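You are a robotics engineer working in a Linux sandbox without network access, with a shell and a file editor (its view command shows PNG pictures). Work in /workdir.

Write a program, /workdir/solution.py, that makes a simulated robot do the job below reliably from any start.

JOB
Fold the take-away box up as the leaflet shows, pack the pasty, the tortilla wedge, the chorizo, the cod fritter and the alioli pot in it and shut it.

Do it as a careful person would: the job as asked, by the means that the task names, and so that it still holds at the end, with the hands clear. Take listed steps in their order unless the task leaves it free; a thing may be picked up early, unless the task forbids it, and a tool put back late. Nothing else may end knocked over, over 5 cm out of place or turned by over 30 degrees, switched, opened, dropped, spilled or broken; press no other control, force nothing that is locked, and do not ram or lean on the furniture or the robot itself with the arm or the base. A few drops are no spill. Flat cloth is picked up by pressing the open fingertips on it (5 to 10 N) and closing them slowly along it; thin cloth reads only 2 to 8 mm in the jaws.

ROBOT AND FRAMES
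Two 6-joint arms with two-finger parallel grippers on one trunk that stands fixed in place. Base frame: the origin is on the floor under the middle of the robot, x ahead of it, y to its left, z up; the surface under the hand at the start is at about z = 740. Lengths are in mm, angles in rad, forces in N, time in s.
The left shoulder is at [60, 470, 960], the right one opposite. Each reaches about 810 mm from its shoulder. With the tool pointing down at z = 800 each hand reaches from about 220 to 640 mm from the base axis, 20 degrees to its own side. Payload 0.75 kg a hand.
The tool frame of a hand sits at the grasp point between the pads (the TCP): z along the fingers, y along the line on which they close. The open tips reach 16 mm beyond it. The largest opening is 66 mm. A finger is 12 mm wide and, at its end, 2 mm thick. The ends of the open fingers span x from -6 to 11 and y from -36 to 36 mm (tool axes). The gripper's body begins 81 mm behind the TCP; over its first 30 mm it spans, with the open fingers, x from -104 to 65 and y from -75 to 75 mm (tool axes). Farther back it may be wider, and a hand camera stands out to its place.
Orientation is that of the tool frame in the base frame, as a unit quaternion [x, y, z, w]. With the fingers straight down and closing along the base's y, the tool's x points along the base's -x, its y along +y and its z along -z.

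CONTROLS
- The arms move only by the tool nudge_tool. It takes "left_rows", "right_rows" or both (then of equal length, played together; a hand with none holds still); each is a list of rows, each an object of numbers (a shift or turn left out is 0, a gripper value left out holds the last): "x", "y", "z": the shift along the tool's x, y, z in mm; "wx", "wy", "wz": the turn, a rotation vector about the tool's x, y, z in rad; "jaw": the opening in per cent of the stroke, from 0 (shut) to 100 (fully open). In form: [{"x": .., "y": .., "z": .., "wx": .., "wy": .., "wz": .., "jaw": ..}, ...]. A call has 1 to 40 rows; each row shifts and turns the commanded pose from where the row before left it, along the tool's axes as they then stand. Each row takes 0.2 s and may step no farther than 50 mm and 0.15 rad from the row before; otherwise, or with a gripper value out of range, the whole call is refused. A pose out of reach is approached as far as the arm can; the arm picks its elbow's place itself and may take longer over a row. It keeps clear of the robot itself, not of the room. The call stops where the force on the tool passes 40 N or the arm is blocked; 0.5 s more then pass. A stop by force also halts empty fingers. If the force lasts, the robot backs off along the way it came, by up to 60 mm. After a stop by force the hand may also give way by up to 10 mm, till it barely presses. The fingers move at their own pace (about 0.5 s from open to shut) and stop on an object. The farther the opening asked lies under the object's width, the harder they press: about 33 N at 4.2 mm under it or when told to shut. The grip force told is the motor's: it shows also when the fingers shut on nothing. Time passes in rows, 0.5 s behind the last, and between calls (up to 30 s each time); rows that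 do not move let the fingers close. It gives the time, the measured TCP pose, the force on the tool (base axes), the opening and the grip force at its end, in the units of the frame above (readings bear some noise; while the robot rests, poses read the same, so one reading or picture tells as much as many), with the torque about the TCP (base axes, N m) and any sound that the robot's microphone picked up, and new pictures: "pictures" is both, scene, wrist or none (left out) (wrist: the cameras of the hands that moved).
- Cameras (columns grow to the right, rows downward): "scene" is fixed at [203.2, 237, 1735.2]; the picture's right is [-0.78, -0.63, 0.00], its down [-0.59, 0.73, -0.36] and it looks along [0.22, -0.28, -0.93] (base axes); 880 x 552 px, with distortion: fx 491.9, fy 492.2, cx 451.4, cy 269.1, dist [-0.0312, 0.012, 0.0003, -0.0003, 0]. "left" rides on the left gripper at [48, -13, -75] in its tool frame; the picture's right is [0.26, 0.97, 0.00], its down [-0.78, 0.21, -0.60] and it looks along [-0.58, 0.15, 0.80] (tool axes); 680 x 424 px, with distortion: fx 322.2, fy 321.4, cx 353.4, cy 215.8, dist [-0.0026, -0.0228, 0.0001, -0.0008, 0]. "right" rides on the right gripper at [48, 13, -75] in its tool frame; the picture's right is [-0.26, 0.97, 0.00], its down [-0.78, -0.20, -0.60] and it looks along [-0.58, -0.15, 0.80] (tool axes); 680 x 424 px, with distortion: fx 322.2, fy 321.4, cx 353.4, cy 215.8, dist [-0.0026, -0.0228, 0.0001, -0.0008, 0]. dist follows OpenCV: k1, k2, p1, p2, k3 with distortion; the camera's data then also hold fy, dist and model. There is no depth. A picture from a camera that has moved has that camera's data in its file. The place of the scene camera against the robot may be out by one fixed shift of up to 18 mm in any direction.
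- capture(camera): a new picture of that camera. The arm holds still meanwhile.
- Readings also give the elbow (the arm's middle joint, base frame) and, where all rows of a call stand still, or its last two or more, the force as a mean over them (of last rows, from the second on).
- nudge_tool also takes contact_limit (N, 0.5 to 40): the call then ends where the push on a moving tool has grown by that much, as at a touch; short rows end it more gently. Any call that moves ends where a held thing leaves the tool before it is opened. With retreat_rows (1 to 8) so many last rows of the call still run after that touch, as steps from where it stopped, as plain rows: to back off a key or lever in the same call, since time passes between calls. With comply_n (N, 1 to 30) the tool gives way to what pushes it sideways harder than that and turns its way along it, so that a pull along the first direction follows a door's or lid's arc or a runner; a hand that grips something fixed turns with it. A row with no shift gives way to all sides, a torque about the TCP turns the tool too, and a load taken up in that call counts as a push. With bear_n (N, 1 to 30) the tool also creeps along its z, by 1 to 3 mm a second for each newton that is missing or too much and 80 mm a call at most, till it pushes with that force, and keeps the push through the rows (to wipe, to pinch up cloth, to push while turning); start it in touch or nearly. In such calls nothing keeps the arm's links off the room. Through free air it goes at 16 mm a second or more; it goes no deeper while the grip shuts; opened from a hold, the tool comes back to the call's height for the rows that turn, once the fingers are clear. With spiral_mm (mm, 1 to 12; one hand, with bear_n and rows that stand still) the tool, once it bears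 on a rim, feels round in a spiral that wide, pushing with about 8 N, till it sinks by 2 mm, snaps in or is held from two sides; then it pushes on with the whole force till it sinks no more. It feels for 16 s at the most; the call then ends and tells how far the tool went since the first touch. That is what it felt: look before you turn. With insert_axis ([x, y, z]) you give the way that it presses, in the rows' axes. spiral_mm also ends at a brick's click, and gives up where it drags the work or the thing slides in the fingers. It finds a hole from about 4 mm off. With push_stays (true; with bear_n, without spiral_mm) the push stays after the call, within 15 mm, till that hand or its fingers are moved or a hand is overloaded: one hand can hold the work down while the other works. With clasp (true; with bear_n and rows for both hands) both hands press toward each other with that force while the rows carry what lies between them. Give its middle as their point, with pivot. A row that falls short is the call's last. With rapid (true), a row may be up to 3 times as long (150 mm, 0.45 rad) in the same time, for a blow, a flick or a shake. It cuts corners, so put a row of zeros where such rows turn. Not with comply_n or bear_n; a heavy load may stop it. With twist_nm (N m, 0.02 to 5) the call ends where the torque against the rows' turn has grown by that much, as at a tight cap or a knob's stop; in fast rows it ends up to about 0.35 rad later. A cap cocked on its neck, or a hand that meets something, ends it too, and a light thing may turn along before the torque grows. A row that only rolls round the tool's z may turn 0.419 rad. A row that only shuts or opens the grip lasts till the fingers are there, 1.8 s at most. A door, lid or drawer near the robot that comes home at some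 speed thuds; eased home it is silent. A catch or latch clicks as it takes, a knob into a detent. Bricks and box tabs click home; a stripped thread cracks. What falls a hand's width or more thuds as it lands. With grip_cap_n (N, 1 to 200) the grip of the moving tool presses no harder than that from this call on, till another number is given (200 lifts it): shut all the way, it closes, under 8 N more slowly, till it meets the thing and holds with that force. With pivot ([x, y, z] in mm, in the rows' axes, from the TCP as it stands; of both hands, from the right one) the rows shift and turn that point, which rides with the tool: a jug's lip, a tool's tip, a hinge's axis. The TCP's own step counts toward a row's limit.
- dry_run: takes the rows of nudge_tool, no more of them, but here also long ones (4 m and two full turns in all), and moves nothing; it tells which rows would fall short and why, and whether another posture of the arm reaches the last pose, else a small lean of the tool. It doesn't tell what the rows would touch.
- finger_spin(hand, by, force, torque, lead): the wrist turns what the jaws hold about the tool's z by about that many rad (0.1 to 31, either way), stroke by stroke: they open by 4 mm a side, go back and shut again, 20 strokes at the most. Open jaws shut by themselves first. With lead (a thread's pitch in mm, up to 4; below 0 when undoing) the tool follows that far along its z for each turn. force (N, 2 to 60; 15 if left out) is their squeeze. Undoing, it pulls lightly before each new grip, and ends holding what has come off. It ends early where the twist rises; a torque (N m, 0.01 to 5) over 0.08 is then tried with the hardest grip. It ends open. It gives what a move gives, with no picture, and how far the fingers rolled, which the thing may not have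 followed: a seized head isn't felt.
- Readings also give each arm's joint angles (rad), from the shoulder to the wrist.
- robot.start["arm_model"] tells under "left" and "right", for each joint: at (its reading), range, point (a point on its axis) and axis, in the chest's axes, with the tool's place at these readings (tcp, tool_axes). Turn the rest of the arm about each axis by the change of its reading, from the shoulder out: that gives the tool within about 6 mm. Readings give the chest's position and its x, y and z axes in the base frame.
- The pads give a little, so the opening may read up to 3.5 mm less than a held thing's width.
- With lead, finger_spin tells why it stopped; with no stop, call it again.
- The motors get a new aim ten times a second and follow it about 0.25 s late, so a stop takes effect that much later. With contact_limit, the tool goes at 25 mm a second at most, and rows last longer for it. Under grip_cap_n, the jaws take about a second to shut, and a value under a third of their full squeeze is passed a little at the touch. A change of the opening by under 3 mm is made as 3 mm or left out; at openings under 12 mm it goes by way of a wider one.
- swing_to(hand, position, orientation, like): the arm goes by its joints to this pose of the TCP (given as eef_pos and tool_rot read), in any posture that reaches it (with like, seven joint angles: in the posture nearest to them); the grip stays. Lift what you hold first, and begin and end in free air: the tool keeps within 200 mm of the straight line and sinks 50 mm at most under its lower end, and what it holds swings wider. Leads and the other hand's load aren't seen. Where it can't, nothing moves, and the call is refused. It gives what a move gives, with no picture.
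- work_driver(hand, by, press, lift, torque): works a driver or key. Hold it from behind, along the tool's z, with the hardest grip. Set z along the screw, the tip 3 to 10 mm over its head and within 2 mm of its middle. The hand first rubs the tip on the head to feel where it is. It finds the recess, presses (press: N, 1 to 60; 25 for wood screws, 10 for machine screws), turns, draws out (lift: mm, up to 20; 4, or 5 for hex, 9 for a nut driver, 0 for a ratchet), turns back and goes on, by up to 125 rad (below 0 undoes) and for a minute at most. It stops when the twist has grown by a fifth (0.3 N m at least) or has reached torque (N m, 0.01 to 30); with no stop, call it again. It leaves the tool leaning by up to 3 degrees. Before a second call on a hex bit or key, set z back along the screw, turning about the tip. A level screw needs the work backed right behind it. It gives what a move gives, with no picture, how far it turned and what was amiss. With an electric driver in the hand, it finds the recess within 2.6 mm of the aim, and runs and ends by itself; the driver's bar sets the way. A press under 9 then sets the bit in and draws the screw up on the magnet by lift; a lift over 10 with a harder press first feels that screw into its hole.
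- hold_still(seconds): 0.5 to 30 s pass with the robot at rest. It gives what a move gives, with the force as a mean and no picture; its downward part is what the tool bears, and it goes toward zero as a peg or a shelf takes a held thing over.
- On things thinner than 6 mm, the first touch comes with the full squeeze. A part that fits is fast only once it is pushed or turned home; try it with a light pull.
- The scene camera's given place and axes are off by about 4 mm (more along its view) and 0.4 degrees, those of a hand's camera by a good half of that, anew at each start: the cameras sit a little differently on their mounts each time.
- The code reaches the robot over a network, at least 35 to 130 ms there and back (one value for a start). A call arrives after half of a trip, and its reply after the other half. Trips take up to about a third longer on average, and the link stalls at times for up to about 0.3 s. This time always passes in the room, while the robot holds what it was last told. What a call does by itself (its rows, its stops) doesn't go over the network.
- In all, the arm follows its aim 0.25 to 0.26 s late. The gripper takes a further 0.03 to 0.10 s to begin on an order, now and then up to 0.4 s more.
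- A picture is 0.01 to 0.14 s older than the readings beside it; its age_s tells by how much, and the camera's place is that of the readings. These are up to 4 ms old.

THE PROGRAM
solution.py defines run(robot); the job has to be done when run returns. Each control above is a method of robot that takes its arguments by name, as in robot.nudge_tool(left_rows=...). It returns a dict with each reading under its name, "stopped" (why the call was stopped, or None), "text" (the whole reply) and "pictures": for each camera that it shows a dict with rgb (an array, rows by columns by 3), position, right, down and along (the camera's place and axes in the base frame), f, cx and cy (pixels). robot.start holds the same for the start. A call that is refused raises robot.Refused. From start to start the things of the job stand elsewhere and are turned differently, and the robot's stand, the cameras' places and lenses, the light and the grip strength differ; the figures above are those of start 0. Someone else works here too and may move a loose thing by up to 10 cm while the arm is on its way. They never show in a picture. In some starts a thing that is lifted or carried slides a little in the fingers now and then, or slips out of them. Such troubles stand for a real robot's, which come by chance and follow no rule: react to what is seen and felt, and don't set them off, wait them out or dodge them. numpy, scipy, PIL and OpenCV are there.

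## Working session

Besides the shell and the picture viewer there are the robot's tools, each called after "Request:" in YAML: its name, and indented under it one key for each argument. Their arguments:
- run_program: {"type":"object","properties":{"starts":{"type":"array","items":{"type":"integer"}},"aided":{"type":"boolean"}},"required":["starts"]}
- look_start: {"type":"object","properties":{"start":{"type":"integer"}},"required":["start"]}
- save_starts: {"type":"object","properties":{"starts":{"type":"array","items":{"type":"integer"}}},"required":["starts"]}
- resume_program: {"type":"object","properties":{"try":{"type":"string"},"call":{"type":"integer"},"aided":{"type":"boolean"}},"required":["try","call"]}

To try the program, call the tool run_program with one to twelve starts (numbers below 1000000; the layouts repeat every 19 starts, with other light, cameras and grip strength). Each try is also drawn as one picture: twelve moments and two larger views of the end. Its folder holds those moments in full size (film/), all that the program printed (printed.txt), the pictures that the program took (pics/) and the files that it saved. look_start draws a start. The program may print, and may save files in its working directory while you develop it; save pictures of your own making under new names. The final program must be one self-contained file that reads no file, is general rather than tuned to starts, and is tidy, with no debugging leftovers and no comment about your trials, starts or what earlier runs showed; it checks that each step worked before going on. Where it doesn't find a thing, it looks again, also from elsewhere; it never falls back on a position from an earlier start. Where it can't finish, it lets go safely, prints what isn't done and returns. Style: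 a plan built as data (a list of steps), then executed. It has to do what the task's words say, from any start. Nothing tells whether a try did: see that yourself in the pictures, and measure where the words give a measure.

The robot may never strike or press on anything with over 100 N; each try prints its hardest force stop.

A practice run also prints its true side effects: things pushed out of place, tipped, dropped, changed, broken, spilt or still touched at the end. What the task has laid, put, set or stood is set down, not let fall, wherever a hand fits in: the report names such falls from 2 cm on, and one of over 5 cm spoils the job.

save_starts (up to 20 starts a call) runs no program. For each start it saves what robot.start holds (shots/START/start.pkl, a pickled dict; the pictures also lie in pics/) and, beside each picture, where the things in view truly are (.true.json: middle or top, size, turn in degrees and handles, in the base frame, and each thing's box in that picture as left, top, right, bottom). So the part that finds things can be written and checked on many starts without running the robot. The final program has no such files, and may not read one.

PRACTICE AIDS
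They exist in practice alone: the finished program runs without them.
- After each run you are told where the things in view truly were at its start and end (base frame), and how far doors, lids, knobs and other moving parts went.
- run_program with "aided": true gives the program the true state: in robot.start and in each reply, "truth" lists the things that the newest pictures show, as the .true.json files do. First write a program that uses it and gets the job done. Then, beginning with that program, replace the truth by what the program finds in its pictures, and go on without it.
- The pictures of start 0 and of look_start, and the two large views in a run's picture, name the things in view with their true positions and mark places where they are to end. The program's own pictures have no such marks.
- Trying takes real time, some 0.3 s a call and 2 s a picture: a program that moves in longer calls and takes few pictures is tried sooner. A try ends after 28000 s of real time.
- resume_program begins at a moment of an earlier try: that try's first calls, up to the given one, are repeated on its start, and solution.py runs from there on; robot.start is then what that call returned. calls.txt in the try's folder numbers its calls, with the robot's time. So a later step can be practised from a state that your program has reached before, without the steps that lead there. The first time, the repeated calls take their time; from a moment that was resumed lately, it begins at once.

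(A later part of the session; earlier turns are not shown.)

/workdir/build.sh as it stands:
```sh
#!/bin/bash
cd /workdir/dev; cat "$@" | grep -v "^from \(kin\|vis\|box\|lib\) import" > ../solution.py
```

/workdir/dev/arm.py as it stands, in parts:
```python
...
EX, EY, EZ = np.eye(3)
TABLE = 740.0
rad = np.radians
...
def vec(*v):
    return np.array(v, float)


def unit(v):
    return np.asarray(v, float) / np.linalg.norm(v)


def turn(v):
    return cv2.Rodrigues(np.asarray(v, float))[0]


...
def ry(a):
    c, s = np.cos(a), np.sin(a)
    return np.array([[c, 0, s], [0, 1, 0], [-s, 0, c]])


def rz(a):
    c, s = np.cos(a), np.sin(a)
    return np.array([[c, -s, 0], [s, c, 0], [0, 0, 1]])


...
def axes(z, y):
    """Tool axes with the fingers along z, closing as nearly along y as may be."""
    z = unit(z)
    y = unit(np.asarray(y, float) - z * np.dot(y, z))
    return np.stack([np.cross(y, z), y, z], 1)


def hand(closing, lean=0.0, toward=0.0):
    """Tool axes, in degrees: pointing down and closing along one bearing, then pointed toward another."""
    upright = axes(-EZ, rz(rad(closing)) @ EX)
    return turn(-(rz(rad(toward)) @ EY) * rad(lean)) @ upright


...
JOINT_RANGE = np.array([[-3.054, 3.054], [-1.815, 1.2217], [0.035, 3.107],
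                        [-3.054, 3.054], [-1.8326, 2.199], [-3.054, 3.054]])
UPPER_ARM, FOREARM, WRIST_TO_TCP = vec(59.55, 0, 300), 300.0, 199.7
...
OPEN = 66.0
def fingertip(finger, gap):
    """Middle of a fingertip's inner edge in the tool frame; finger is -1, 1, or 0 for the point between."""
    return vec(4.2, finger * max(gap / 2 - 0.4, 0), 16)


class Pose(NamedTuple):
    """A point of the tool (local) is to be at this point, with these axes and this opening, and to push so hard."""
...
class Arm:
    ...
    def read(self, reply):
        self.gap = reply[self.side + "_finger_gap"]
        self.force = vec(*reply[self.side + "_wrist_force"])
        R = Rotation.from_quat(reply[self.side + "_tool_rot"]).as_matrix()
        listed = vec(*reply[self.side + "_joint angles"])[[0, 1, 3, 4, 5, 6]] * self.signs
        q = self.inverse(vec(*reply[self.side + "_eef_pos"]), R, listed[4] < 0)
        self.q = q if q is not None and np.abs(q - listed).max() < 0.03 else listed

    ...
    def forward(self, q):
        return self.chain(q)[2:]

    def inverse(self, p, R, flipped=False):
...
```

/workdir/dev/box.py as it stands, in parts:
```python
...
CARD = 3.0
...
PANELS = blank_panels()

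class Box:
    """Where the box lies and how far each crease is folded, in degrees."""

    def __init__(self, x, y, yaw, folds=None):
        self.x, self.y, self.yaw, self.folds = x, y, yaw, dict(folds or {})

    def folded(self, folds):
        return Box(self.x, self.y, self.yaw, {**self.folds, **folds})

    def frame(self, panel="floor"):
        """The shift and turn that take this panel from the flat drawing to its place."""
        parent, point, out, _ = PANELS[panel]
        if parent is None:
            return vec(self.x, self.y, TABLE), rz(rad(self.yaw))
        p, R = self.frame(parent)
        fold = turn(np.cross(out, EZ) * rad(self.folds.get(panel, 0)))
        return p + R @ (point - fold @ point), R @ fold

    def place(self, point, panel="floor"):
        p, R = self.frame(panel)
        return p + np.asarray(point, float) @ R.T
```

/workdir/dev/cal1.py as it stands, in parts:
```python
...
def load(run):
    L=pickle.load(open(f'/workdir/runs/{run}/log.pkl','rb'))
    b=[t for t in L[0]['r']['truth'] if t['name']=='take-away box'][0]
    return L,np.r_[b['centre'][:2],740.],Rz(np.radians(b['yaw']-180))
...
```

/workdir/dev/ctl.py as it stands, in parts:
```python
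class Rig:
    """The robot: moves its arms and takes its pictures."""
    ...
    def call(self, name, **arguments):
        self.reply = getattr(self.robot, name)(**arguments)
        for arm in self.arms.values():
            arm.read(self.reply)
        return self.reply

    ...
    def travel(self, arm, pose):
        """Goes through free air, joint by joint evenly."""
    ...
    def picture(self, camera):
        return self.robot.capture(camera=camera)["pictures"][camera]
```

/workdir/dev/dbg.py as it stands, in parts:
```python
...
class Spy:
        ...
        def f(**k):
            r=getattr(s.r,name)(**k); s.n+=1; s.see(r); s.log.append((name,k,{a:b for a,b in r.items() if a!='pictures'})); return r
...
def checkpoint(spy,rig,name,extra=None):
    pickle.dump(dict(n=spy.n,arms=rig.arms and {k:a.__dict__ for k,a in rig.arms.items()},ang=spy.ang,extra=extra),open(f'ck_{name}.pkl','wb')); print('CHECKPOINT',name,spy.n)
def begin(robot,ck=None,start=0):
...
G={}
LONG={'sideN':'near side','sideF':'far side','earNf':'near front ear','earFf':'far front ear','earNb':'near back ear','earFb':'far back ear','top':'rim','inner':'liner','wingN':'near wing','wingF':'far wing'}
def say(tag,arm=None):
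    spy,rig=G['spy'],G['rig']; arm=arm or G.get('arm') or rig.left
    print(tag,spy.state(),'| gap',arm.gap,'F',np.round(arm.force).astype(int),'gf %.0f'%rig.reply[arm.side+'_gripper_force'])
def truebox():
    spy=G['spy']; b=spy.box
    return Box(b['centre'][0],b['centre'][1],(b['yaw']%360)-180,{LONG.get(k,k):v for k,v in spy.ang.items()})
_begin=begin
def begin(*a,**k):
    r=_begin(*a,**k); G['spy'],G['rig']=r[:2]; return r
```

View /workdir/view/a.png

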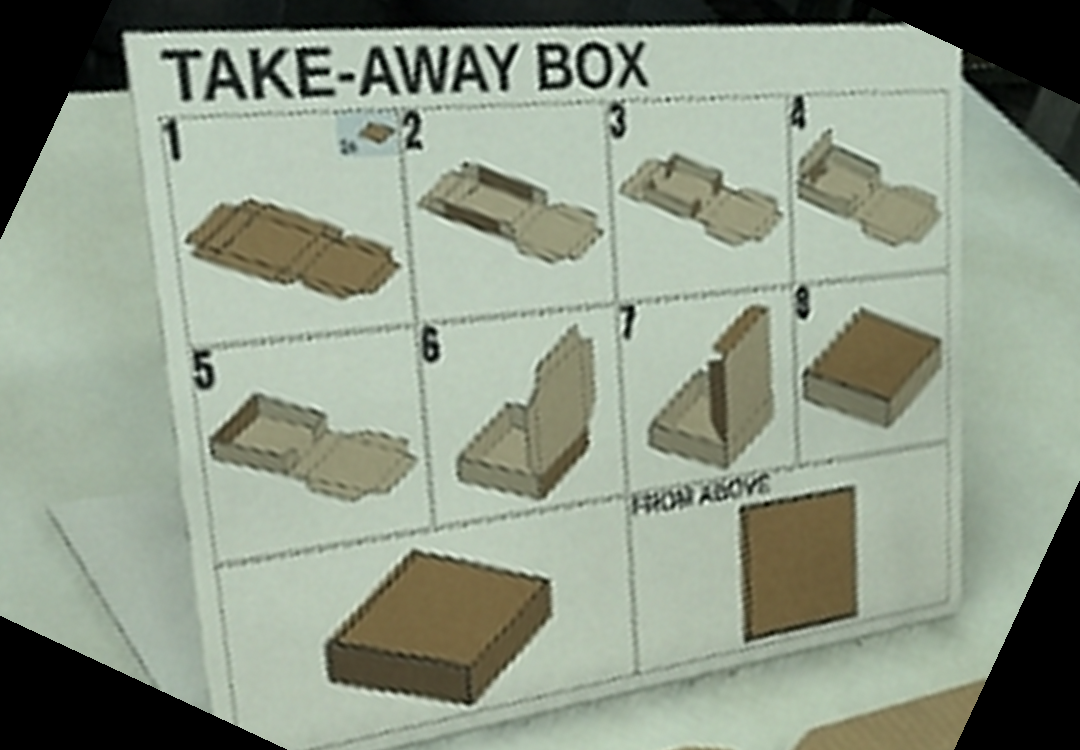

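```bash
cd /workdir
cd dev; python3 - <<'E'
s=open('box.py').read()
s=s[:s.index('class Box:')]+'''class Box:
    """Where the floor of the box is, and how far each crease is folded, in degrees."""

    def __init__(self, p, R, folds=None):
        self.p, self.R, self.folds = p, R, dict(folds or {})

    @property
    def yaw(self):
        return np.degrees(np.arctan2(self.R[1, 0], self.R[0, 0]))

    def lying(self, x, y, yaw):
        return Box(vec(x, y, TABLE), rz(rad(yaw)), self.folds)

    def folded(self, folds):
        return Box(self.p, self.R, {**self.folds, **folds})

    def tipped(self, point, axis, angle):
        """The box turned as a whole about a line of its own."""
        R = self.R @ turn(axis * rad(angle))
        return Box(self.p + (self.R - R) @ point, R, self.folds)

    def frame(self, panel="floor"):
        """The shift and turn that take this panel from the flat drawing to its place."""
        parent, point, out, _ = PANELS[panel]
        if parent is None:
            return self.p, self.R
        p, R = self.frame(parent)
        fold = turn(np.cross(out, EZ) * rad(self.folds.get(panel, 0)))
        return p + R @ (point - fold @ point), R @ fold

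    def place(self, point, panel="floor"):
        p, R = self.frame(panel)
        return p + np.asarray(point, float) @ R.T
'''
open('box.py','w').write(s)
s=open('dbg.py').read()
s=s.replace("return Box(b['centre'][0],b['centre'][1],(b['yaw']%360)-180,{LONG.get(k,k):v for k,v in spy.ang.items()})","return Box(None,None,{LONG.get(k,k):v for k,v in spy.ang.items()}).lying(b['centre'][0],b['centre'][1],(b['yaw']%360)-180)")
s+='''def fresh():
    G['rig'].call('nudge_tool',left_rows=[{}],pictures='scene')
'''
open('dbg.py','w').write(s)
E
cp fold.py fold_old.py
cat > fold.py <<'E'


def pad(finger, gap, depth):
    """The point on a finger's pad that lies this far up from its tip."""
    return fingertip(finger, gap) + vec(0, finger * 0.096 * depth, -depth)


def steps(*marks, by=5.0):
    """Values that run from each mark to the next in even steps, without the first."""
    return np.concatenate([np.linspace(a, b, int(abs(b - a) / by) + 2)[1:] for a, b in zip(marks, marks[1:])])


class Crease:
    """The plane across a crease, for one hand: out runs toward the free edge of the unfolded panel."""

    def __init__(self, box, panel, inner, shift=(0, 0, 0)):
        parent, point, out, _ = PANELS[panel]
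        self.origin = box.place(point + shift, parent)
        R = box.frame(parent)[1]
        self.out, self.up, self.inner = R @ out, R[:, 2], inner

    def way(self, angle):
        return np.cos(rad(angle)) * self.out + np.sin(rad(angle)) * self.up

    def on(self, angle, r, lift=0.0):
        """A point of the panel, r from the crease and lift above its middle plane."""
        return self.origin + r * self.way(angle) + lift * self.way(angle + 90)

    def tool(self, angle):
        """Jaws across the crease, the fingers pointing at it along the panel as folded by this angle."""
        return axes(-self.way(angle), self.inner * self.way(angle + 90))


def slide(rig, arm, box, goal, closing=0):
    """Presses both fingertips on the floor of the box and takes it along to the goal."""

    def pose(b, z, press=0):
        return Pose(b.place(z * EZ), hand(b.yaw + closing), gap=OPEN, push=-press * EZ)

    rig.travel(arm, pose(box, 75))
    rig.line(arm, [pose(box, 10)], step=15)
    rig.line(arm, [pose(box, CARD), pose(box, CARD, 12)], step=3)
    rig.line(arm, [pose(goal, CARD, 12)], step=10)
    rig.line(arm, [pose(goal, CARD), pose(goal, 10), pose(goal, 75)], step=15)


def lift_lid(rig, box, top=93):
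    """The left hand holds the back wall down while a right fingertip raises the lid by its end."""
    left, right = rig.left, rig.right

    def pin(z, press=0):
        return Pose(box.place((0, -130, z)), box.R @ hand(180, 33, -90), vec(-0.6, 0, 16), OPEN, -press * EZ)

    rig.travel(left, pin(70))
    rig.line(left, [pin(12)], step=15)
    rig.line(left, [pin(CARD), pin(CARD, 20)], step=3)
    crease, length = Crease(box, "lid", 1), 233

    def tip(angle, r, lift=-CARD / 2, push=0, down=0):
        lean = max(angle - 8, 0)
        return Pose(crease.on(angle, r, lift), box.R @ hand(0, lean, 90), vec(8.9, 0, 16), 0,
                    -push * crease.way(angle) - down * EZ)

    rig.travel(right, tip(0, length + 10, 80))
    rig.line(right, [tip(0, length + 10, 8)], step=15)
    rig.line(right, [tip(0, length + 10), tip(0, length + 10, down=4), tip(0, length - 2, down=4),
                     tip(0, length - 2, push=6, down=3)], step=3); say('at end', right)
    rig.line(right, [tip(a, length - 2, push=6) for a in steps(0, 4, by=1)] + [tip(a, length - 2, push=6) for a in steps(4, 20, by=2.5)]); say('20', right)
    rig.line(right, [tip(a, length - 2, push=6) for a in steps(20, top, by=4)]); say('top', right)
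    rig.line(right, [tip(a, length - 2, push=6) for a in steps(top, 46, by=5)] + [tip(46, length + 40)], step=25)
    rig.line(left, [pin(CARD), pin(10), pin(90)], step=15); say('lid', right)


class Hold:
    """The right hand's hold on the faces of the flap, by which it steadies and tips the box."""

    def __init__(self, rig, box):
        self.rig, self.arm = rig, rig.right
        self.rig.travel(self.arm, self.pose(box, 75, OPEN))
        self.rig.line(self.arm, [self.pose(box, 12, OPEN)], step=15)
        self.rig.line(self.arm, [self.pose(box, 12, 0)] * 3, grip_cap_n=200)

    def pose(self, box, r=12, gap=None):
        crease, angle = Crease(box, "flap", HOLD), box.folds.get("flap", 0)
        return Pose(crease.on(angle, r), crease.tool(angle), gap=gap)

    def move(self, boxes):
        self.rig.line(self.arm, [self.pose(box) for box in boxes], step=15)

    def release(self, box):
        self.rig.line(self.arm, [self.pose(box, gap=40)] * 2 + [self.pose(box, 80, 40)])


HOLD = 1


def clamp(rig, arm, crease, width, angle, skew=45, depth=22):
    """Closes the jaws on the faces of a panel that they meet askew, so that it folds up into line with them."""
    inner, line = crease.inner, angle + skew
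    R = crease.tool(line)
    corner = crease.on(angle, width, -CARD / 2)
    touch = depth * np.tan(rad(skew)) + CARD / np.cos(rad(skew))

    def around(back, gap, spare):
        return Pose(corner + back * crease.way(line) + (touch + spare) * crease.way(line + 90), R,
                    fingertip(inner, gap) - depth * EZ, gap)

    gap = min(touch + 26, OPEN)
    rig.travel(arm, around(depth + 35, gap, 5))
    rig.line(arm, [around(0, gap, 5)], step=10, grip_cap_n=200); say('around')
    poses = [around(0, g, 5) for g in steps(gap, touch + 5, by=4)]
    for g in steps(touch, CARD, by=3.5):
        span = g - 0.8 + 0.096 * depth
        left = np.degrees(np.arctan2(span, depth) - np.arcsin(CARD / np.hypot(depth, span)))
        poses.append(Pose(crease.on(line - left, width, -CARD / 2), R, pad(-inner, g, depth), g - 1.5))
    rig.line(arm, poses + [poses[-1]._replace(gap=0)] * 2, step=30); say('clamped')
    return line


def swing(rig, arm, crease, r, angles, press=0):
    """Turns a panel that is held by its faces, with the fingertips r from its crease."""
    return rig.line(arm, [Pose(crease.on(a, r), crease.tool(a), push=-press * EZ) for a in steps(*angles)], step=30)


def let_go(rig, arm, crease, r, angle, clear=45):
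    R = crease.tool(angle)
    rig.line(arm, [Pose(crease.on(angle, r), R, gap=24)] * 2 + [Pose(crease.on(angle, r + clear), R, gap=24)], step=15)


def rolled(box, sign, angle):
    """The box rolled on one of its long edges, so that the other (sign: -1 near, 1 far) is up."""
    low = ("far side", "near side")[sign > 0]
    edge = 144.5 if box.folds.get(low, 0) < 30 else 98
    return box.tipped(vec(-sign * edge, 0, 0), -sign * EY, angle)


def fold_up(rig, hold, box, panel, sign, width, top, back, shift, tilt=25):
    """Folds a side or a wing, with the box rolled so that the left hand gets round the panel's edge."""
    hold.move([rolled(box, sign, a) for a in steps(0, tilt)]); say('rolled', rig.right); print('  want', rolled(box, sign, tilt).place((0, 0, 1.5)))
    crease = Crease(rolled(box, sign, tilt), panel, -sign, shift)
    line = clamp(rig, rig.left, crease, width, box.folds.get(panel, 0))
    swing(rig, rig.left, crease, width - 22, (line - 5, top)); say('over')
    swing(rig, rig.left, crease, width - 22, (top, back))
    let_go(rig, rig.left, crease, width - 22, back); say('free')
    hold.move([rolled(box, sign, a) for a in steps(tilt, 0)]); say('down', rig.right)
E
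cat > fake.py <<'E'
"""Offline reach and clearance check: python3 fake.py  (after build)"""
import pickle,sys,numpy as np
ns={}; exec(open('/workdir/solution.py').read(),ns); globals().update(ns)
start=pickle.load(open('/workdir/shots/0/start.pkl','rb'))
BODY=np.array([(x,y,z) for x,y in ((-25,75),(-25,-75),(25,75),(25,-75),(-104,25),(-104,-25),(65,30),(65,-30)) for z in (-81,-111)],float)
class Fake(Rig):
    def __init__(s):
        s.robot=type('R',(),dict(start=start)); Rig.__init__(s,s.robot); s.reset()
    def reset(s): s.m={}
    def anchor(s,a): pass
    def play(s,arm,path,free=False,**o):
        m=s.m.setdefault(arm.side,dict(jump=0,table=1e9,stand=1e9,reach=0,q4=9,lim=9,xmax=0))
        for q,_,g,_ in path:
            p,R=arm.forward(q); B=p+BODY@R.T
            m['jump']=max(m['jump'],np.abs(q-arm.aim).max()); m['table']=min(m['table'],B[:,2].min()-740); m['stand']=min(m['stand'],np.maximum(B[:,0]-170,B[:,2]-833).min())
            m['reach']=max(m['reach'],np.linalg.norm(p-R[:,2]*WRIST_TO_TCP-arm.shoulder)); m['q4']=min(m['q4'],q[4]); m['lim']=min(m['lim'],np.minimum(q-JOINT_RANGE[:,0],JOINT_RANGE[:,1]-q).min())
            m['xmax']=max(m['xmax'],(B[:,0]-.36*(B[:,2]-740)).max())
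            arm.aim=arm.q=q
            if g is not None: arm.gap=g
        arm.push=path[-1][3]
        return True
def check(name,f,*a,**k):
    rig.reset()
    try: r=f(*a,**k)
    except Trouble as e: print(name,'TROUBLE',e); r=None
    for side,m in rig.m.items(): print(name,side,' '.join(f'{k} {v:.2f}' if abs(v)<9 else f'{k} {v:.0f}' for k,v in m.items()))
    return r
ns['say']=lambda *a,**k:None; ns['print']=lambda *a,**k:None
rig=Fake(); L,Rr=rig.left,rig.right
E
cat > f1.py <<'E'
from fake import *
b=Box(None,None).lying(400,340,0)
check('lid',lift_lid,rig,b); b=b.folded({'lid':44})
for H in (-1,1):
    ns['HOLD']=H; h=check(f'hold{H}',Hold,rig,b)
    if not h: continue
    check('near',fold_up,rig,h,b,'near side',-1,48,138,82,(0,0,0))
    check('far',fold_up,rig,h,b.folded({'near side':78}),'far side',1,48,138,82,(0,0,0))
    b2=b.folded({'near side':90,'far side':90})
    check('nearw',fold_up,rig,h,b2,'near wing',-1,40,145,85,(0,0,0))
    check('farw',fold_up,rig,h,b2,'far wing',1,40,145,85,(0,0,0))
E
../build.sh arm.py ctl.py box.py fold.py; python3 f1.py
```

```text
lid left jump 0.06 table 28 stand 144 reach 559 q4 0.60 lim 0.49 xmax 449
lid right jump 0.13 table 97 stand 155 reach 569 q4 0.65 lim 0.23 xmax 482
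hold-1 right jump 0.08 table 157 stand 122 reach 496 q4 0.67 lim 0.11 xmax 413
near TROUBLE the left hand can't reach [352. 340. 851.]
near right jump 0.36 table 166 stand 137 reach 604 q4 0.79 lim 0.11 xmax 480
near left jump 0.05 table 119 stand 76 reach 369 q4 0.52 lim 0.54 xmax 412
far TROUBLE the right hand can't reach [367.  43. 902.]
nearw TROUBLE the left hand can't reach [374. 122. 889.]
nearw right jump 0.32 table 163 stand 136 reach 597 q4 0.78 lim 0.17 xmax 483
nearw left jump 0.06 table 179 stand 86 reach 335 q4 0.16 lim 0.65 xmax 285
farw TROUBLE the right hand can't reach [367.  43. 902.]
hold1 right jump 0.07 table 157 stand 169 reach 596 q4 0.69 lim 0.18 xmax 483
near TROUBLE the right hand can't reach [474.  43. 931.]
far right jump 0.10 table 157 stand 95 reach 502 q4 0.15 lim 0.58 xmax 439
far left jump 0.50 table 48 stand 103 reach 571 q4 0.23 lim 0.39 xmax 559
nearw TROUBLE the left hand can't reach [374. 122. 889.]
nearw right jump 0.31 table 162 stand 183 reach 603 q4 0.80 lim 0.09 xmax 533
nearw left jump 0.06 table 179 stand 86 reach 382 q4 0.16 lim 0.86 xmax 398
farw TROUBLE the left hand can't reach [434. 127. 898.]
farw right jump 0.34 table 163 stand 95 reach 583 q4 0.15 lim 0.27 xmax 512
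farw left jump 0.04 table 179 stand 102 reach 587 q4 0.23 lim 0.33 xmax 519
```

```bash
cd /workdir/dev; cat > f2.py <<'E'
from fake import *
np.set_printoptions(precision=2,suppress=True)
def q(arm,P):
    p=P.point-P.axes@P.local; a=arm.inverse(p,P.axes)
    return a if a is None else np.r_[a,np.linalg.norm(p-P.axes[:,2]*199.7-arm.shoulder)/1000]
for al in (25,45):
  b=Box(None,None,{'lid':al}).lying(400,340,0)
  for sign,t in ((-1,20),(1,0),(1,20)):
    c=Crease(rolled(b,sign,t),'flap',-1); print(al,sign*t,q(Rr,Pose(c.on(0,12),c.tool(0))))
b=Box(None,None,{'lid':45}).lying(400,340,0)
for name,sign in (('near side',-1),('far side',1),('near wing',-1),('far wing',1)):
  for t,a in ((18,40),(0,65),(0,90),(0,120),(0,145)):
    c=Crease(rolled(b,sign,t),name,-sign); print(name,t,a,q(L,Pose(c.on(a,24),c.tool(a))))
E
python3 f2.py
```

```text
25 -20 [0.6  0.76 1.44 1.46 0.99 3.02 0.49]
25 0 [0.69 0.72 1.72 1.8  0.8  2.34 0.44]
25 20 [0.81 0.51 1.96 2.16 0.68 1.79 0.39]
45 -20 [ 0.68  0.93  0.7   0.83  1.27 -2.47  0.59]
45 0 [ 0.82  0.63  1.39  0.86  0.69 -2.88  0.5 ]
45 20 [ 1.02  0.38  1.71  0.65  0.28 -2.83  0.44]
near side 18 40 [-0.81 -0.15  2.68  1.12  0.44 -0.24  0.2 ]
near side 0 65 [-0.76  0.17  2.68  1.68  0.3  -0.82  0.2 ]
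near side 0 90 [-0.5   0.22  2.38  0.    0.54  1.07  0.28]
near side 0 120 [-0.35  0.54  1.95 -0.19  1.16  1.34  0.39]
near side 0 145 [-0.3   0.87  1.58 -0.24  1.63  1.38  0.47]
far side 18 40 [-0.24  0.93  0.88 -0.13  1.87  1.33  0.57]
far side 0 65 [-0.24  0.97  1.03 -0.1   1.57  1.35  0.55]
far side 0 90 [-0.3   0.62  1.63 -0.    0.89  1.27  0.46]
far side 0 120 [-0.4   0.45  2.13  1.23  0.21 -0.01  0.34]
far side 0 145 [-0.51  0.6   2.35  2.55  0.8  -1.44  0.29]
near wing 18 40 [-1.05  0.04  2.3   1.56  0.29 -1.39  0.3 ]
near wing 0 65 [-0.95  0.2   2.48 -3.06  0.42 -2.79  0.25]
near wing 0 90 [-0.65  0.27  2.25 -1.46  0.6   2.19  0.31]
near wing 0 120 [-0.52  0.57  1.79 -0.98  1.22  1.85  0.42]
near wing 0 145 [-0.53  0.92  1.3  -0.88  1.73  1.71  0.52]
far wing 18 40 [-0.43  1.07  0.52 -0.77  1.91  1.48  0.6 ]
far wing 0 65 [-0.36  1.01  0.88 -0.85  1.53  1.56  0.57]
far wing 0 90 [-0.41  0.64  1.55 -1.01  0.87  1.82  0.47]
far wing 0 120 [-0.59  0.47  2.   -2.31  0.32  2.98  0.38]
far wing 0 145 [-0.83  0.56  2.09  2.61  0.71 -2.19  0.35]
```

```bash
cd /workdir/dev; cat > f2.py <<'E'
from fake import *
import itertools
np.set_printoptions(precision=2,suppress=True)
def margins(arm,poses,flip):
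    Q=[];reach=0
    for P in poses:
        p=P.point-P.axes@P.local; a=arm.inverse(p,P.axes,flip)
        if a is None: return None
        Q.append(a); reach=max(reach,np.linalg.norm(p-P.axes[:,2]*199.7-arm.shoulder))
    Q=np.unwrap(np.array(Q),axis=0)
    return np.minimum(Q-JOINT_RANGE[:,0],JOINT_RANGE[:,1]-Q).min(),abs(Q[:,4]).min(),reach/1000
for name,sign,xs,ys,r in (('near side',-1,(430,450),(300,340),26),('far side',1,(340,365),(300,340),26),('near wing',-1,(400,440),(340,400),19),('far wing',1,(340,360),(340,400),19)):
  res=[]
  for x,y,kap,inner,flip,al in itertools.product(xs,ys,(-15,0,15),(1,-1),(0,1),(45,) if 'side' in name else (10,30,45,60)):
    P=[]
    for a in range(40,146,5):
        b=Box(None,None,{'lid':al}).lying(x,y,0)
        if 'side' in name: b=b.tipped(vec(0,-149.5,0),EX,np.interp(a,(45,85),(15,0)))
        c=Crease(b,name,inner); n=c.way(a+90); R=c.tool(a); along=np.cross(c.out,c.up)*-sign
        z=unit(R[:,2]+np.tan(rad(kap))*along); P.append(Pose(c.on(a,r),axes(z,R[:,1])))
    m=margins(L,P,flip)
    if m: res.append((min(m[0]*2,m[1],(0.6-m[2])*15),x,y,kap,inner,flip,al,np.array(m)))
  res.sort(key=lambda t:-t[0]); print(name)
  for t in res[:4]+[t for t in res if t[3]==0 and t[6]==45][:2]+[t for t in res if t[5]==0][:2]: print('  ',t[1:])
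E
python3 f2.py
```

```text
near side
   (430, 340, 15, 1, 0, 45, array([0.25, 0.7 , 0.51]))
   (430, 300, 0, 1, 0, 45, array([0.26, 0.46, 0.51]))
   (450, 300, 0, 1, 0, 45, array([0.2 , 0.47, 0.53]))
   (430, 300, 15, 1, 0, 45, array([0.2 , 0.76, 0.53]))
   (430, 300, 0, 1, 0, 45, array([0.26, 0.46, 0.51]))
   (450, 300, 0, 1, 0, 45, array([0.2 , 0.47, 0.53]))
   (430, 340, 15, 1, 0, 45, array([0.25, 0.7 , 0.51]))
   (430, 300, 0, 1, 0, 45, array([0.26, 0.46, 0.51]))
far side
   (340, 340, 0, -1, 0, 45, array([0.01, 0.22, 0.59]))
   (365, 340, -15, 1, 0, 45, array([-0.09,  0.16,  0.59]))
   (340, 300, 0, -1, 0, 45, array([-0.13,  0.29,  0.6 ]))
   (340, 340, -15, 1, 0, 45, array([-0.13,  0.16,  0.57]))
   (340, 340, 0, -1, 0, 45, array([0.01, 0.22, 0.59]))
   (340, 300, 0, -1, 0, 45, array([-0.13,  0.29,  0.6 ]))
   (340, 340, 0, -1, 0, 45, array([0.01, 0.22, 0.59]))
   (365, 340, -15, 1, 0, 45, array([-0.09,  0.16,  0.59]))
near wing
   (400, 400, 0, 1, 0, 10, array([0.19, 0.37, 0.54]))
   (400, 340, 15, 1, 0, 30, array([0.18, 0.43, 0.56]))
   (400, 340, -15, 1, 1, 30, array([0.18, 0.41, 0.51]))
   (400, 400, -15, 1, 1, 30, array([0.16, 0.52, 0.49]))
   (400, 340, 0, 1, 1, 45, array([0.11, 0.38, 0.51]))
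   (400, 400, 0, 1, 1, 45, array([0.11, 0.48, 0.49]))
   (400, 400, 0, 1, 0, 10, array([0.19, 0.37, 0.54]))
   (400, 340, 15, 1, 0, 30, array([0.18, 0.43, 0.56]))
far wing
   (340, 400, -15, 1, 0, 60, array([-0.04,  1.2 ,  0.57]))
   (340, 400, -15, -1, 1, 30, array([-0.07,  0.49,  0.58]))
   (360, 400, -15, 1, 0, 60, array([-0.09,  1.18,  0.59]))
   (340, 340, -15, -1, 1, 45, array([-0.09,  0.75,  0.59]))
   (340, 400, 0, -1, 1, 45, array([-0.15,  0.45,  0.58]))
   (360, 400, 0, -1, 1, 45, array([-0.28,  0.44,  0.6 ]))
   (340, 400, -15, 1, 0, 60, array([-0.04,  1.2 ,  0.57]))
   (360, 400, -15, 1, 0, 60, array([-0.09,  1.18,  0.59]))
```

```bash
cd /workdir/dev; sed -i 's/range(40,146,5)/range(50,146,5)/; s/(45,85),(15,0)/(55,90),(15,0)/; s/(340,365)/(330,350)/; s/(340,360),(340,400)/(330,350),(340,400,440)/' f2.py; python3 f2.py
```

```text
near side
   (430, 300, 0, 1, 0, 45, array([0.26, 0.53, 0.51]))
   (430, 340, 15, 1, 0, 45, array([0.25, 0.76, 0.51]))
   (450, 340, 0, 1, 0, 45, array([0.24, 0.48, 0.52]))
   (430, 340, 0, 1, 0, 45, array([0.29, 0.47, 0.5 ]))
   (430, 300, 0, 1, 0, 45, array([0.26, 0.53, 0.51]))
   (450, 340, 0, 1, 0, 45, array([0.24, 0.48, 0.52]))
   (430, 300, 0, 1, 0, 45, array([0.26, 0.53, 0.51]))
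   (430, 340, 15, 1, 0, 45, array([0.25, 0.76, 0.51]))
far side
   (330, 340, 15, -1, 0, 45, array([0.15, 0.56, 0.57]))
   (330, 300, 0, -1, 0, 45, array([0.19, 0.29, 0.57]))
   (350, 340, 0, -1, 0, 45, array([0.17, 0.22, 0.57]))
   (330, 340, 0, -1, 0, 45, array([0.25, 0.22, 0.55]))
   (330, 300, 0, -1, 0, 45, array([0.19, 0.29, 0.57]))
   (350, 340, 0, -1, 0, 45, array([0.17, 0.22, 0.57]))
   (330, 340, 15, -1, 0, 45, array([0.15, 0.56, 0.57]))
   (330, 300, 0, -1, 0, 45, array([0.19, 0.29, 0.57]))
near wing
   (440, 400, -15, -1, 0, 60, array([0.2 , 1.26, 0.5 ]))
   (400, 400, 0, 1, 0, 10, array([0.19, 0.37, 0.54]))
   (400, 340, 15, 1, 0, 30, array([0.18, 0.43, 0.56]))
   (400, 340, -15, 1, 1, 30, array([0.18, 0.41, 0.51]))
   (400, 340, 0, 1, 1, 45, array([0.11, 0.38, 0.51]))
   (400, 400, 0, 1, 1, 45, array([0.11, 0.48, 0.49]))
   (440, 400, -15, -1, 0, 60, array([0.2 , 1.26, 0.5 ]))
   (400, 400, 0, 1, 0, 10, array([0.19, 0.37, 0.54]))
far wing
   (330, 400, -15, -1, 1, 30, array([0.2 , 0.49, 0.54]))
   (330, 440, -15, -1, 1, 30, array([0.18, 0.56, 0.53]))
   (330, 340, -15, -1, 1, 45, array([0.16, 0.76, 0.55]))
   (330, 400, 15, -1, 0, 30, array([0.17, 0.31, 0.58]))
   (330, 340, 0, -1, 1, 45, array([0.14, 0.35, 0.56]))
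   (330, 400, 0, -1, 1, 45, array([0.13, 0.45, 0.54]))
   (330, 400, 15, -1, 0, 30, array([0.17, 0.31, 0.58]))
   (350, 440, -15, 1, 0, 60, array([0.14, 1.23, 0.54]))
```

```bash
cd /workdir/dev; python3 - <<'E'
s=open('fold.py').read()
s=s.replace('''    def __init__(self, box, panel, inner, shift=(0, 0, 0)):
''','''    def __init__(self, box, panel, inner, shift=(0, 0, 0), slant=0):
''').replace('''        self.out, self.up, self.inner = R @ out, R[:, 2], inner
''','''        self.out, self.up, self.inner, self.slant = R @ out, R[:, 2], inner, slant
''').replace('''        return axes(-self.way(angle), self.inner * self.way(angle + 90))
''','''        return axes(-self.way(angle), self.inner * self.way(angle + 90)) @ ry(rad(self.slant))
''')
s=s[:s.index('HOLD = 1')].replace('HOLD','-1')+'''def clamp(rig, arm, crease, width, angle, skew=50, depth=22):
    """Closes the jaws on the faces of a panel that they meet askew, so that it folds up into line with them."""
    inner, line = crease.inner, angle + skew
    R = crease.tool(line)
    corner = crease.on(angle, width, -CARD / 2)
    touch = depth * np.tan(rad(skew)) + CARD / np.cos(rad(skew))

    def around(back, gap, spare):
        return Pose(corner + back * crease.way(line) + (touch + spare) * crease.way(line + 90), R,
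                    fingertip(inner, gap) - depth * EZ, gap)

    gap = min(touch + 20, OPEN)
    rig.travel(arm, around(depth + 35, gap, 5))
    rig.line(arm, [around(0, gap, 5)], step=10, grip_cap_n=200); say('around')
    poses = [around(0, g, 5) for g in steps(gap, touch + 5, by=4)]
    for g in steps(touch, CARD, by=3.5):
        span = g - 0.8 + 0.096 * depth
        left = np.degrees(np.arctan2(span, depth) - np.arcsin(CARD / np.hypot(depth, span)))
        poses.append(Pose(crease.on(line - left, width, -CARD / 2), R, pad(-inner, g, depth), g - 1.5))
    rig.line(arm, poses + [poses[-1]._replace(gap=0)] * 2, step=30); say('clamped')
    return line


def held(crease, angle, r, press=0, gap=None):
    return Pose(crease.on(angle, r), crease.tool(angle), gap=gap, push=-press * EZ)


def let_go(rig, arm, crease, r, angle, clear=45):
    rig.line(arm, [held(crease, angle, r, gap=24)] * 2 + [held(crease, angle, r + clear, gap=24)], step=15)


def floated(box, pitch, lid=None):
    """The box with its floor pitched up off the table about the lid's crease, and the lid at this slope."""
    box = box.tipped(vec(0, -149.5, 0), EX, pitch)
    return box if lid is None else box.folded({"lid": lid + pitch})


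def fold_side(rig, hold, box, panel, inner, x, slant):
    """The right hand lowers the lid, which floats the floor; the left hand takes the side and creases it."""
    arm, rest = rig.left, box.folds["lid"]
    box = box.lying(x, 340, 0)
    hold.move([box] + [box.folded({"lid": a, "flap": max(30 - a, 0)}) for a in steps(rest, rest - 27)]); say('floated', rig.right)
    pitch = G['pitch'](); box = G['where'](box, pitch)

    def crease(pitch):
        return Crease(floated(box, pitch), panel, inner, slant=slant)

    line = clamp(rig, arm, crease(pitch), 48, 0)
    rig.line(arm, [held(crease(pitch * (1 - t)), line - 5 + (95 - line) * t, 26, 3 * t) for t in steps(0, 1, by=0.1)], step=30); say('down')
    rig.line(arm, [held(crease(0), a, 26, 3) for a in steps(90, 140)], step=30); say('over')
    hold.move([box.folded({"lid": a}) for a in steps(rest - 20, rest + 2)])
    rig.line(arm, [held(crease(0), a, 26) for a in steps(140, 82)], step=30)
    let_go(rig, arm, crease(0), 26, 82); say('free')
'''
open('fold.py','w').write(s)
E
cat > f1.py <<'E'
from fake import *
b=Box(None,None).lying(400,335,0)
check('lid',lift_lid,rig,b); b=b.folded({'lid':44})
G=ns['G']={'pitch':lambda:15,'where':lambda b,p:b}
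h=check(f'hold',Hold,rig,b)
check('near',fold_side,rig,h,b,'near side',1,430,0)
for s in (10,-10): check(f'far{s}',fold_side,rig,h,b,'far side',-1,335,s)
E
../build.sh arm.py ctl.py box.py fold.py; python3 f1.py
```

```text
lid left jump 0.06 table 28 stand 143 reach 559 q4 0.60 lim 0.49 xmax 449
lid right jump 0.14 table 97 stand 155 reach 565 q4 0.66 lim 0.25 xmax 481
hold right jump 0.08 table 157 stand 122 reach 493 q4 0.67 lim 0.09 xmax 413
near TROUBLE the right hand can't reach [430.  32. 872.]
far10 TROUBLE the right hand can't reach [335.  32. 872.]
far-10 TROUBLE the right hand can't reach [335.  32. 872.]
```

```bash
cd /workdir/dev; sed -i 's/Crease(box, "flap", -1)/Crease(box, "flap", 1)/' fold.py; ../build.sh arm.py ctl.py box.py fold.py; python3 f1.py
```

```text
lid left jump 0.06 table 28 stand 143 reach 559 q4 0.60 lim 0.49 xmax 449
lid right jump 0.14 table 97 stand 155 reach 565 q4 0.66 lim 0.25 xmax 481
hold right jump 0.08 table 157 stand 156 reach 498 q4 0.69 lim 0.59 xmax 439
near right jump 0.12 table 47 stand 179 reach 532 q4 0.71 lim 0.42 xmax 506
near left jump 0.25 table 23 stand -11 reach 482 q4 0.41 lim 0.36 xmax 484
far10 TROUBLE the left hand can't reach [489. 318. 843.]
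far10 right jump 0.16 table 47 stand 104 reach 521 q4 0.54 lim 0.54 xmax 453
far-10 TROUBLE the left hand can't reach [421. 340. 765.]
far-10 right jump 0.18 table 47 stand 104 reach 460 q4 0.53 lim 0.57 xmax 411
far-10 left jump 0.12 table 53 stand 74 reach 593 q4 0.61 lim 0.08 xmax 592
```

```bash
cd /workdir/dev; python3 - <<'E'
s=open('fold.py').read()
s=s.replace('''    gap = min(touch + 20, OPEN)
    rig.travel(arm, around(depth + 35, gap, 5))
    rig.line(arm, [around(0, gap, 5)], step=10, grip_cap_n=200); say('around')
''','''    gap = min(touch + 24, OPEN)
    near = around(12, gap, 5)
    rig.travel(arm, near._replace(point=near.point + 60 * crease.way(max(line, 90))))
    rig.line(arm, [near, around(0, gap, 5)], step=10, grip_cap_n=200); say('around')
''').replace("panel, inner, slant=slant)","panel, inner, (0, 45, 0), slant)")
open('fold.py','w').write(s)
E
../build.sh arm.py ctl.py box.py fold.py; python3 f1.py
```

```text
lid left jump 0.06 table 28 stand 143 reach 559 q4 0.60 lim 0.49 xmax 449
lid right jump 0.14 table 97 stand 155 reach 565 q4 0.66 lim 0.25 xmax 481
hold right jump 0.08 table 157 stand 156 reach 498 q4 0.69 lim 0.59 xmax 439
near right jump 0.12 table 47 stand 179 reach 532 q4 0.71 lim 0.42 xmax 506
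near left jump 0.29 table 23 stand -6.53 reach 471 q4 0.37 lim 0.34 xmax 484
far10 right jump 0.16 table 47 stand 104 reach 521 q4 0.54 lim 0.54 xmax 453
far10 left jump 0.40 table 19 stand 74 reach 574 q4 0.37 lim 0.09 xmax 573
far-10 TROUBLE the left hand can't reach [421. 385. 765.]
far-10 right jump 0.16 table 47 stand 104 reach 460 q4 0.54 lim 0.57 xmax 411
far-10 left jump 0.12 table 64 stand 186 reach 559 q4 0.71 lim 0.25 xmax 573
```

```bash
cd /workdir/dev; cat >> dbg.py <<'E'
def which(robot):
    for s in (0,13,16):
        if np.allclose(pickle.load(open(f'/workdir/shots/{s}/start.pkl','rb'))['left_eef_pos'],robot.start['left_eef_pos'],atol=3): return s
def _pitch():
    fresh(); z=G['spy'].box['centre'][2]; return np.degrees(np.arcsin((z-741.5)/149.5))
def _where(box,pitch):
    b=truebox(); d=149.5*(1-np.cos(rad(pitch))); return Box(b.place((0,d,0)),b.R,box.folds)
G['pitch'],G['where']=_pitch,_where
def look(name='scene'): G['rig'].picture(name)
E
cat > e6.py <<'E'
def run(robot):
    spy,rig,_=begin(robot,start=which(robot)); L,R=rig.left,rig.right
    try:
        rig.anchor(L); rig.anchor(R)
        b=truebox(); slide(rig,L,b,b.lying(400,335,0)); fresh(); say('slid')
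        lift_lid(rig,truebox()); fresh(); say('lid')
        checkpoint(spy,rig,'lid')
        b=truebox(); h=Hold(rig,b); say('held',R)
        checkpoint(spy,rig,'held',b)if 0 else None
        fold_side(rig,h,b,'near side',1,445,0); fresh(); say('near')
        fold_side(rig,h,b,'far side',-1,335,10); fresh(); say('far')
        checkpoint(spy,rig,'sides',b.folds)
    except Trouble as e: print(e)
    finally: pickle.dump(spy.log,open('log.pkl','wb'))
E
../build.sh arm.py ctl.py box.py fold.py dbg.py e6.py
```

```text
(no output)
```

Request:
run_program:
  starts: [0]
  aided: true

```text
start 0: the program ran to its end; ended at 55 s after 20 calls; force stops 0; side effects: none; picture: runs/032_start0/film.png
truly, at the start (base frame, mm): take-away box middle [458.0, 229.0, 741.0], turned 180.0 degrees; pasty middle [328.0, -305.0, 754.0], turned -86.0 degrees; take-away box inside top [458.0, 227.0, 743.0], turned 180.0 degrees; tortilla wedge middle [390.0, -305.0, 757.0], turned -90.0 degrees; chorizo middle [452.0, -305.0, 756.0], turned -96.0 degrees; cod fritter middle [510.0, -305.0, 758.0], turned -82.0 degrees; alioli pot middle [572.0, -305.0, 759.0], turned -90.0 degrees; black order tray middle [450.0, -305.0, 746.0], turned -90.0 degrees; take-away box right back ear middle [338.0, 104.0, 741.0], turned to 0.0 degrees (shut 90.0, open 0.0); take-away box right lid wing middle [347.0, -20.0, 741.0], turned to 0.0 degrees (shut 90.0, open 0.0); take-away box lid flap middle [458.0, -133.0, 741.0], turned to 0.0 degrees (shut 90.0, open 0.0); take-away box back wall middle [458.0, 103.0, 741.0], turned to -0.0 degrees (shut 90.0, open 0.0); take-away box lid middle [458.0, -17.0, 741.0], turned to 0.0 degrees (shut 90.0, open 0.0);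 take-away box right side middle [338.0, 229.0, 741.0], turned to 0.0 degrees (shut 90.0, open 0.0); take-away box left lid wing middle [569.0, -21.0, 741.0], turned to 0.0 degrees (shut 90.0, open 0.0); take-away box left back ear middle [578.0, 104.0, 741.0], turned to 0.0 degrees (shut 90.0, open 0.0)
truly, at the end (base frame, mm): take-away box middle [420.0, 301.0, 742.0], turned -177.0 degrees; pasty middle [328.0, -305.0, 754.0], turned -86.0 degrees; take-away box inside top [421.0, 300.0, 743.0], turned -177.0 degrees; tortilla wedge middle [390.0, -305.0, 757.0], turned -90.0 degrees; chorizo middle [452.0, -305.0, 756.0], turned -96.0 degrees; cod fritter middle [510.0, -305.0, 758.0], turned -82.0 degrees; alioli pot middle [572.0, -305.0, 759.0], turned -90.0 degrees; take-away box back wall middle [428.0, 176.0, 742.0], turned to -0.0 degrees (shut 90.0, open 0.0); take-away box left back ear middle [548.0, 183.0, 742.0], turned to 0.0 degrees (shut 90.0, open 0.0); take-away box right back ear middle [308.0, 169.0, 742.0], turned to 0.0 degrees (shut 90.0, open 0.0); take-away box lid middle [435.0, 55.0, 741.0], turned to 0.0 degrees (shut 90.0, open 0.0); take-away box left lid wing middle [546.0, 59.0, 742.0], turned to 0.0 degrees (shut 90.0, open 0.0); take-away box right lid wing middle [324.0, 46.0, 742.0], turned to 0.0 degrees (shut 90.0, open 0.0); take-away box left side middle [541.0, 308.0, 742.0], turned to 0.0 degrees (shut 90.0, open 0.0); take-away box right side middle [300.0, 294.0, 742.0], turned to 0.0 degrees (shut 90.0, open 0.0); take-away box lid flap middle [442.0, -60.0, 742.0], turned to 0.1 degrees (shut 90.0, open 0.0)
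truly, parts that move: take-away box right back ear turns from 90 (shut) to 0 (open) degrees: 0 at the start, 0 to 0 on the way, 0 at the end; take-away box right lid wing turns from 90 (shut) to 0 (open) degrees: 0 at the start, 0 to 0 on the way, 0 at the end; take-away box lid flap turns from 90 (shut) to 0 (open) degrees: 0 at the start, 0 to 0.1 on the way, 0.1 at the end; take-away box back wall turns from 90 (shut) to 0 (open) degrees: -0 at the start, -0 to -0 on the way, -0 at the end; take-away box lid turns from 90 (shut) to 0 (open) degrees: 0 at the start, 0 to 0.1 on the way, 0 at the end; take-away box right side turns from 90 (shut) to 0 (open) degrees: 0 at the start, 0 to 0 on the way, 0 at the end; take-away box left lid wing turns from 90 (shut) to 0 (open) degrees: 0 at the start, 0 to 0 on the way, 0 at the end; take-away box left back ear turns from 90 (shut) to 0 (open) degrees: 0 at the start, 0 to 0 on the way, 0 at the end
slid #8 box [421, 301, 742] y-177 t0  | gap 66.1 F [ 0  0 -6] gf 0
at end #15 box [420, 301, 741] y-177 t0  | gap 0.0 F [ -3 -10  -1] gf 26
20 #16 box [420, 301, 741] y-177 t0  | gap 0.0 F [10 10 -2] gf 26
top #17 box [420, 301, 741] y-177 t0  | gap 0.0 F [-8 -8  3] gf 26
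lid #19 box [420, 301, 742] y-177 t0  | gap 0.0 F [ 9  6 -1] gf 26
lid #20 box [420, 301, 742] y-177 t0  | gap 66.1 F [ 0  0 -6] gf 0
CHECKPOINT lid 20
the right hand can't reach [ 442. -116.  742.]
```

```bash
cd /workdir/dev; cat lg.py; python3 lg.py 032_start0 4 17
```

```text
exec(open('/workdir/dev/arm.py').read())
import pickle,sys
np.set_printoptions(precision=1,suppress=True,linewidth=200)
run=sys.argv[1]; side=sys.argv[4] if len(sys.argv)>4 else 'left'; s=int(run.split('start')[1])
L=pickle.load(open(f'/workdir/runs/{run}/log.pkl','rb')); st=pickle.load(open(f'/workdir/shots/{s%19}/start.pkl','rb'))
a=Arm(side,st); E=pickle.load(open('/workdir/dev/errs.pkl','rb'))
if s in E: a.errors=E[s][side]
for i in range(int(sys.argv[2]),int(sys.argv[3])+1):
    n,k,r=L[i-1]
    if side+'_eef_pos' not in r: continue
    a.read(r); g=a.gap; b=[t for t in r.get('truth',[]) if t['name']=='take-away box']
    print(i,a.point(fingertip(1,g)),a.point(fingertip(-1,g)),'F',a.force,'g',g,r[side+'_gripper_force'], len(k.get(side+'_rows',[])),b and b[0]['centre'][:2],'STOP' if r['stopped'] else '')
4 [490.7 230.  749.5] [425.4 230.  749.3] F [ 0.8 -0.9  3.4] g 66.1 0.0 5 [458.0, 229.0] 
5 [490.7 230.3 744. ] [426.  230.3 743.8] F [-5.1  2.4 18.2] g 65.5 0.1 5 [459.0, 229.0] 
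6 [432.5 328.5 744.3] [367.5 328.9 743.9] F [ 7.2 -5.4  3.7] g 65.8 0.0 13 [420.0, 300.0] 
7 [434.  335.1 815.7] [368.7 335.3 815.6] F [-0.4  0.4 -6.5] g 66.1 0.1 8 [421.0, 301.0] 
8 [434.1 335.  816. ] [368.8 335.2 815.9] F [ 0.2  0.4 -5.8] g 66.1 0.0 1 [421.0, 301.0] 
9 [394.  171.3 810.7] [459.2 170.6 813.2] F [-6.7  3.8  2.3] g 66.1 0.1 40 [421.0, 301.0] 
10 [395.7 166.3 812. ] [460.9 169.4 812.2] F [-7.4  4.2  2.5] g 66.1 0.0 1 [421.0, 301.0] 
11 [395.  165.6 755.2] [460.2 169.2 755.2] F [-5.8  4.   4.3] g 66.1 0.0 4 [421.0, 301.0] 
12 [396.2 165.5 746.5] [461.4 168.9 746.9] F [-1.4 -1.2 19.2] g 66.1 0.0 6 [421.0, 301.0] 
13 [396.2 165.5 746.5] [461.4 169.1 746.7] F [ 1.5 -2.2 21.8] g 66.1 0.1 0 [421.0, 301.0] 
14 [396.2 165.5 746.5] [461.4 169.1 746.7] F [ 2.  -2.1 21.5] g 66.1 0.1 0 [421.0, 301.0] 
15 [396.1 165.9 746.4] [461.4 169.3 746.6] F [ 0.4 -0.1 22.7] g 66.1 0.0 0 [420.0, 301.0] 
16 [396.2 165.9 746.5] [461.4 169.4 746.7] F [ 0.5  0.  22.8] g 66.1 0.0 0 [420.0, 301.0] 
17 [396.2 165.9 746.5] [461.4 169.4 746.7] F [-0.6 -1.  22.3] g 66.1 0.1 0 [420.0, 301.0] 
```

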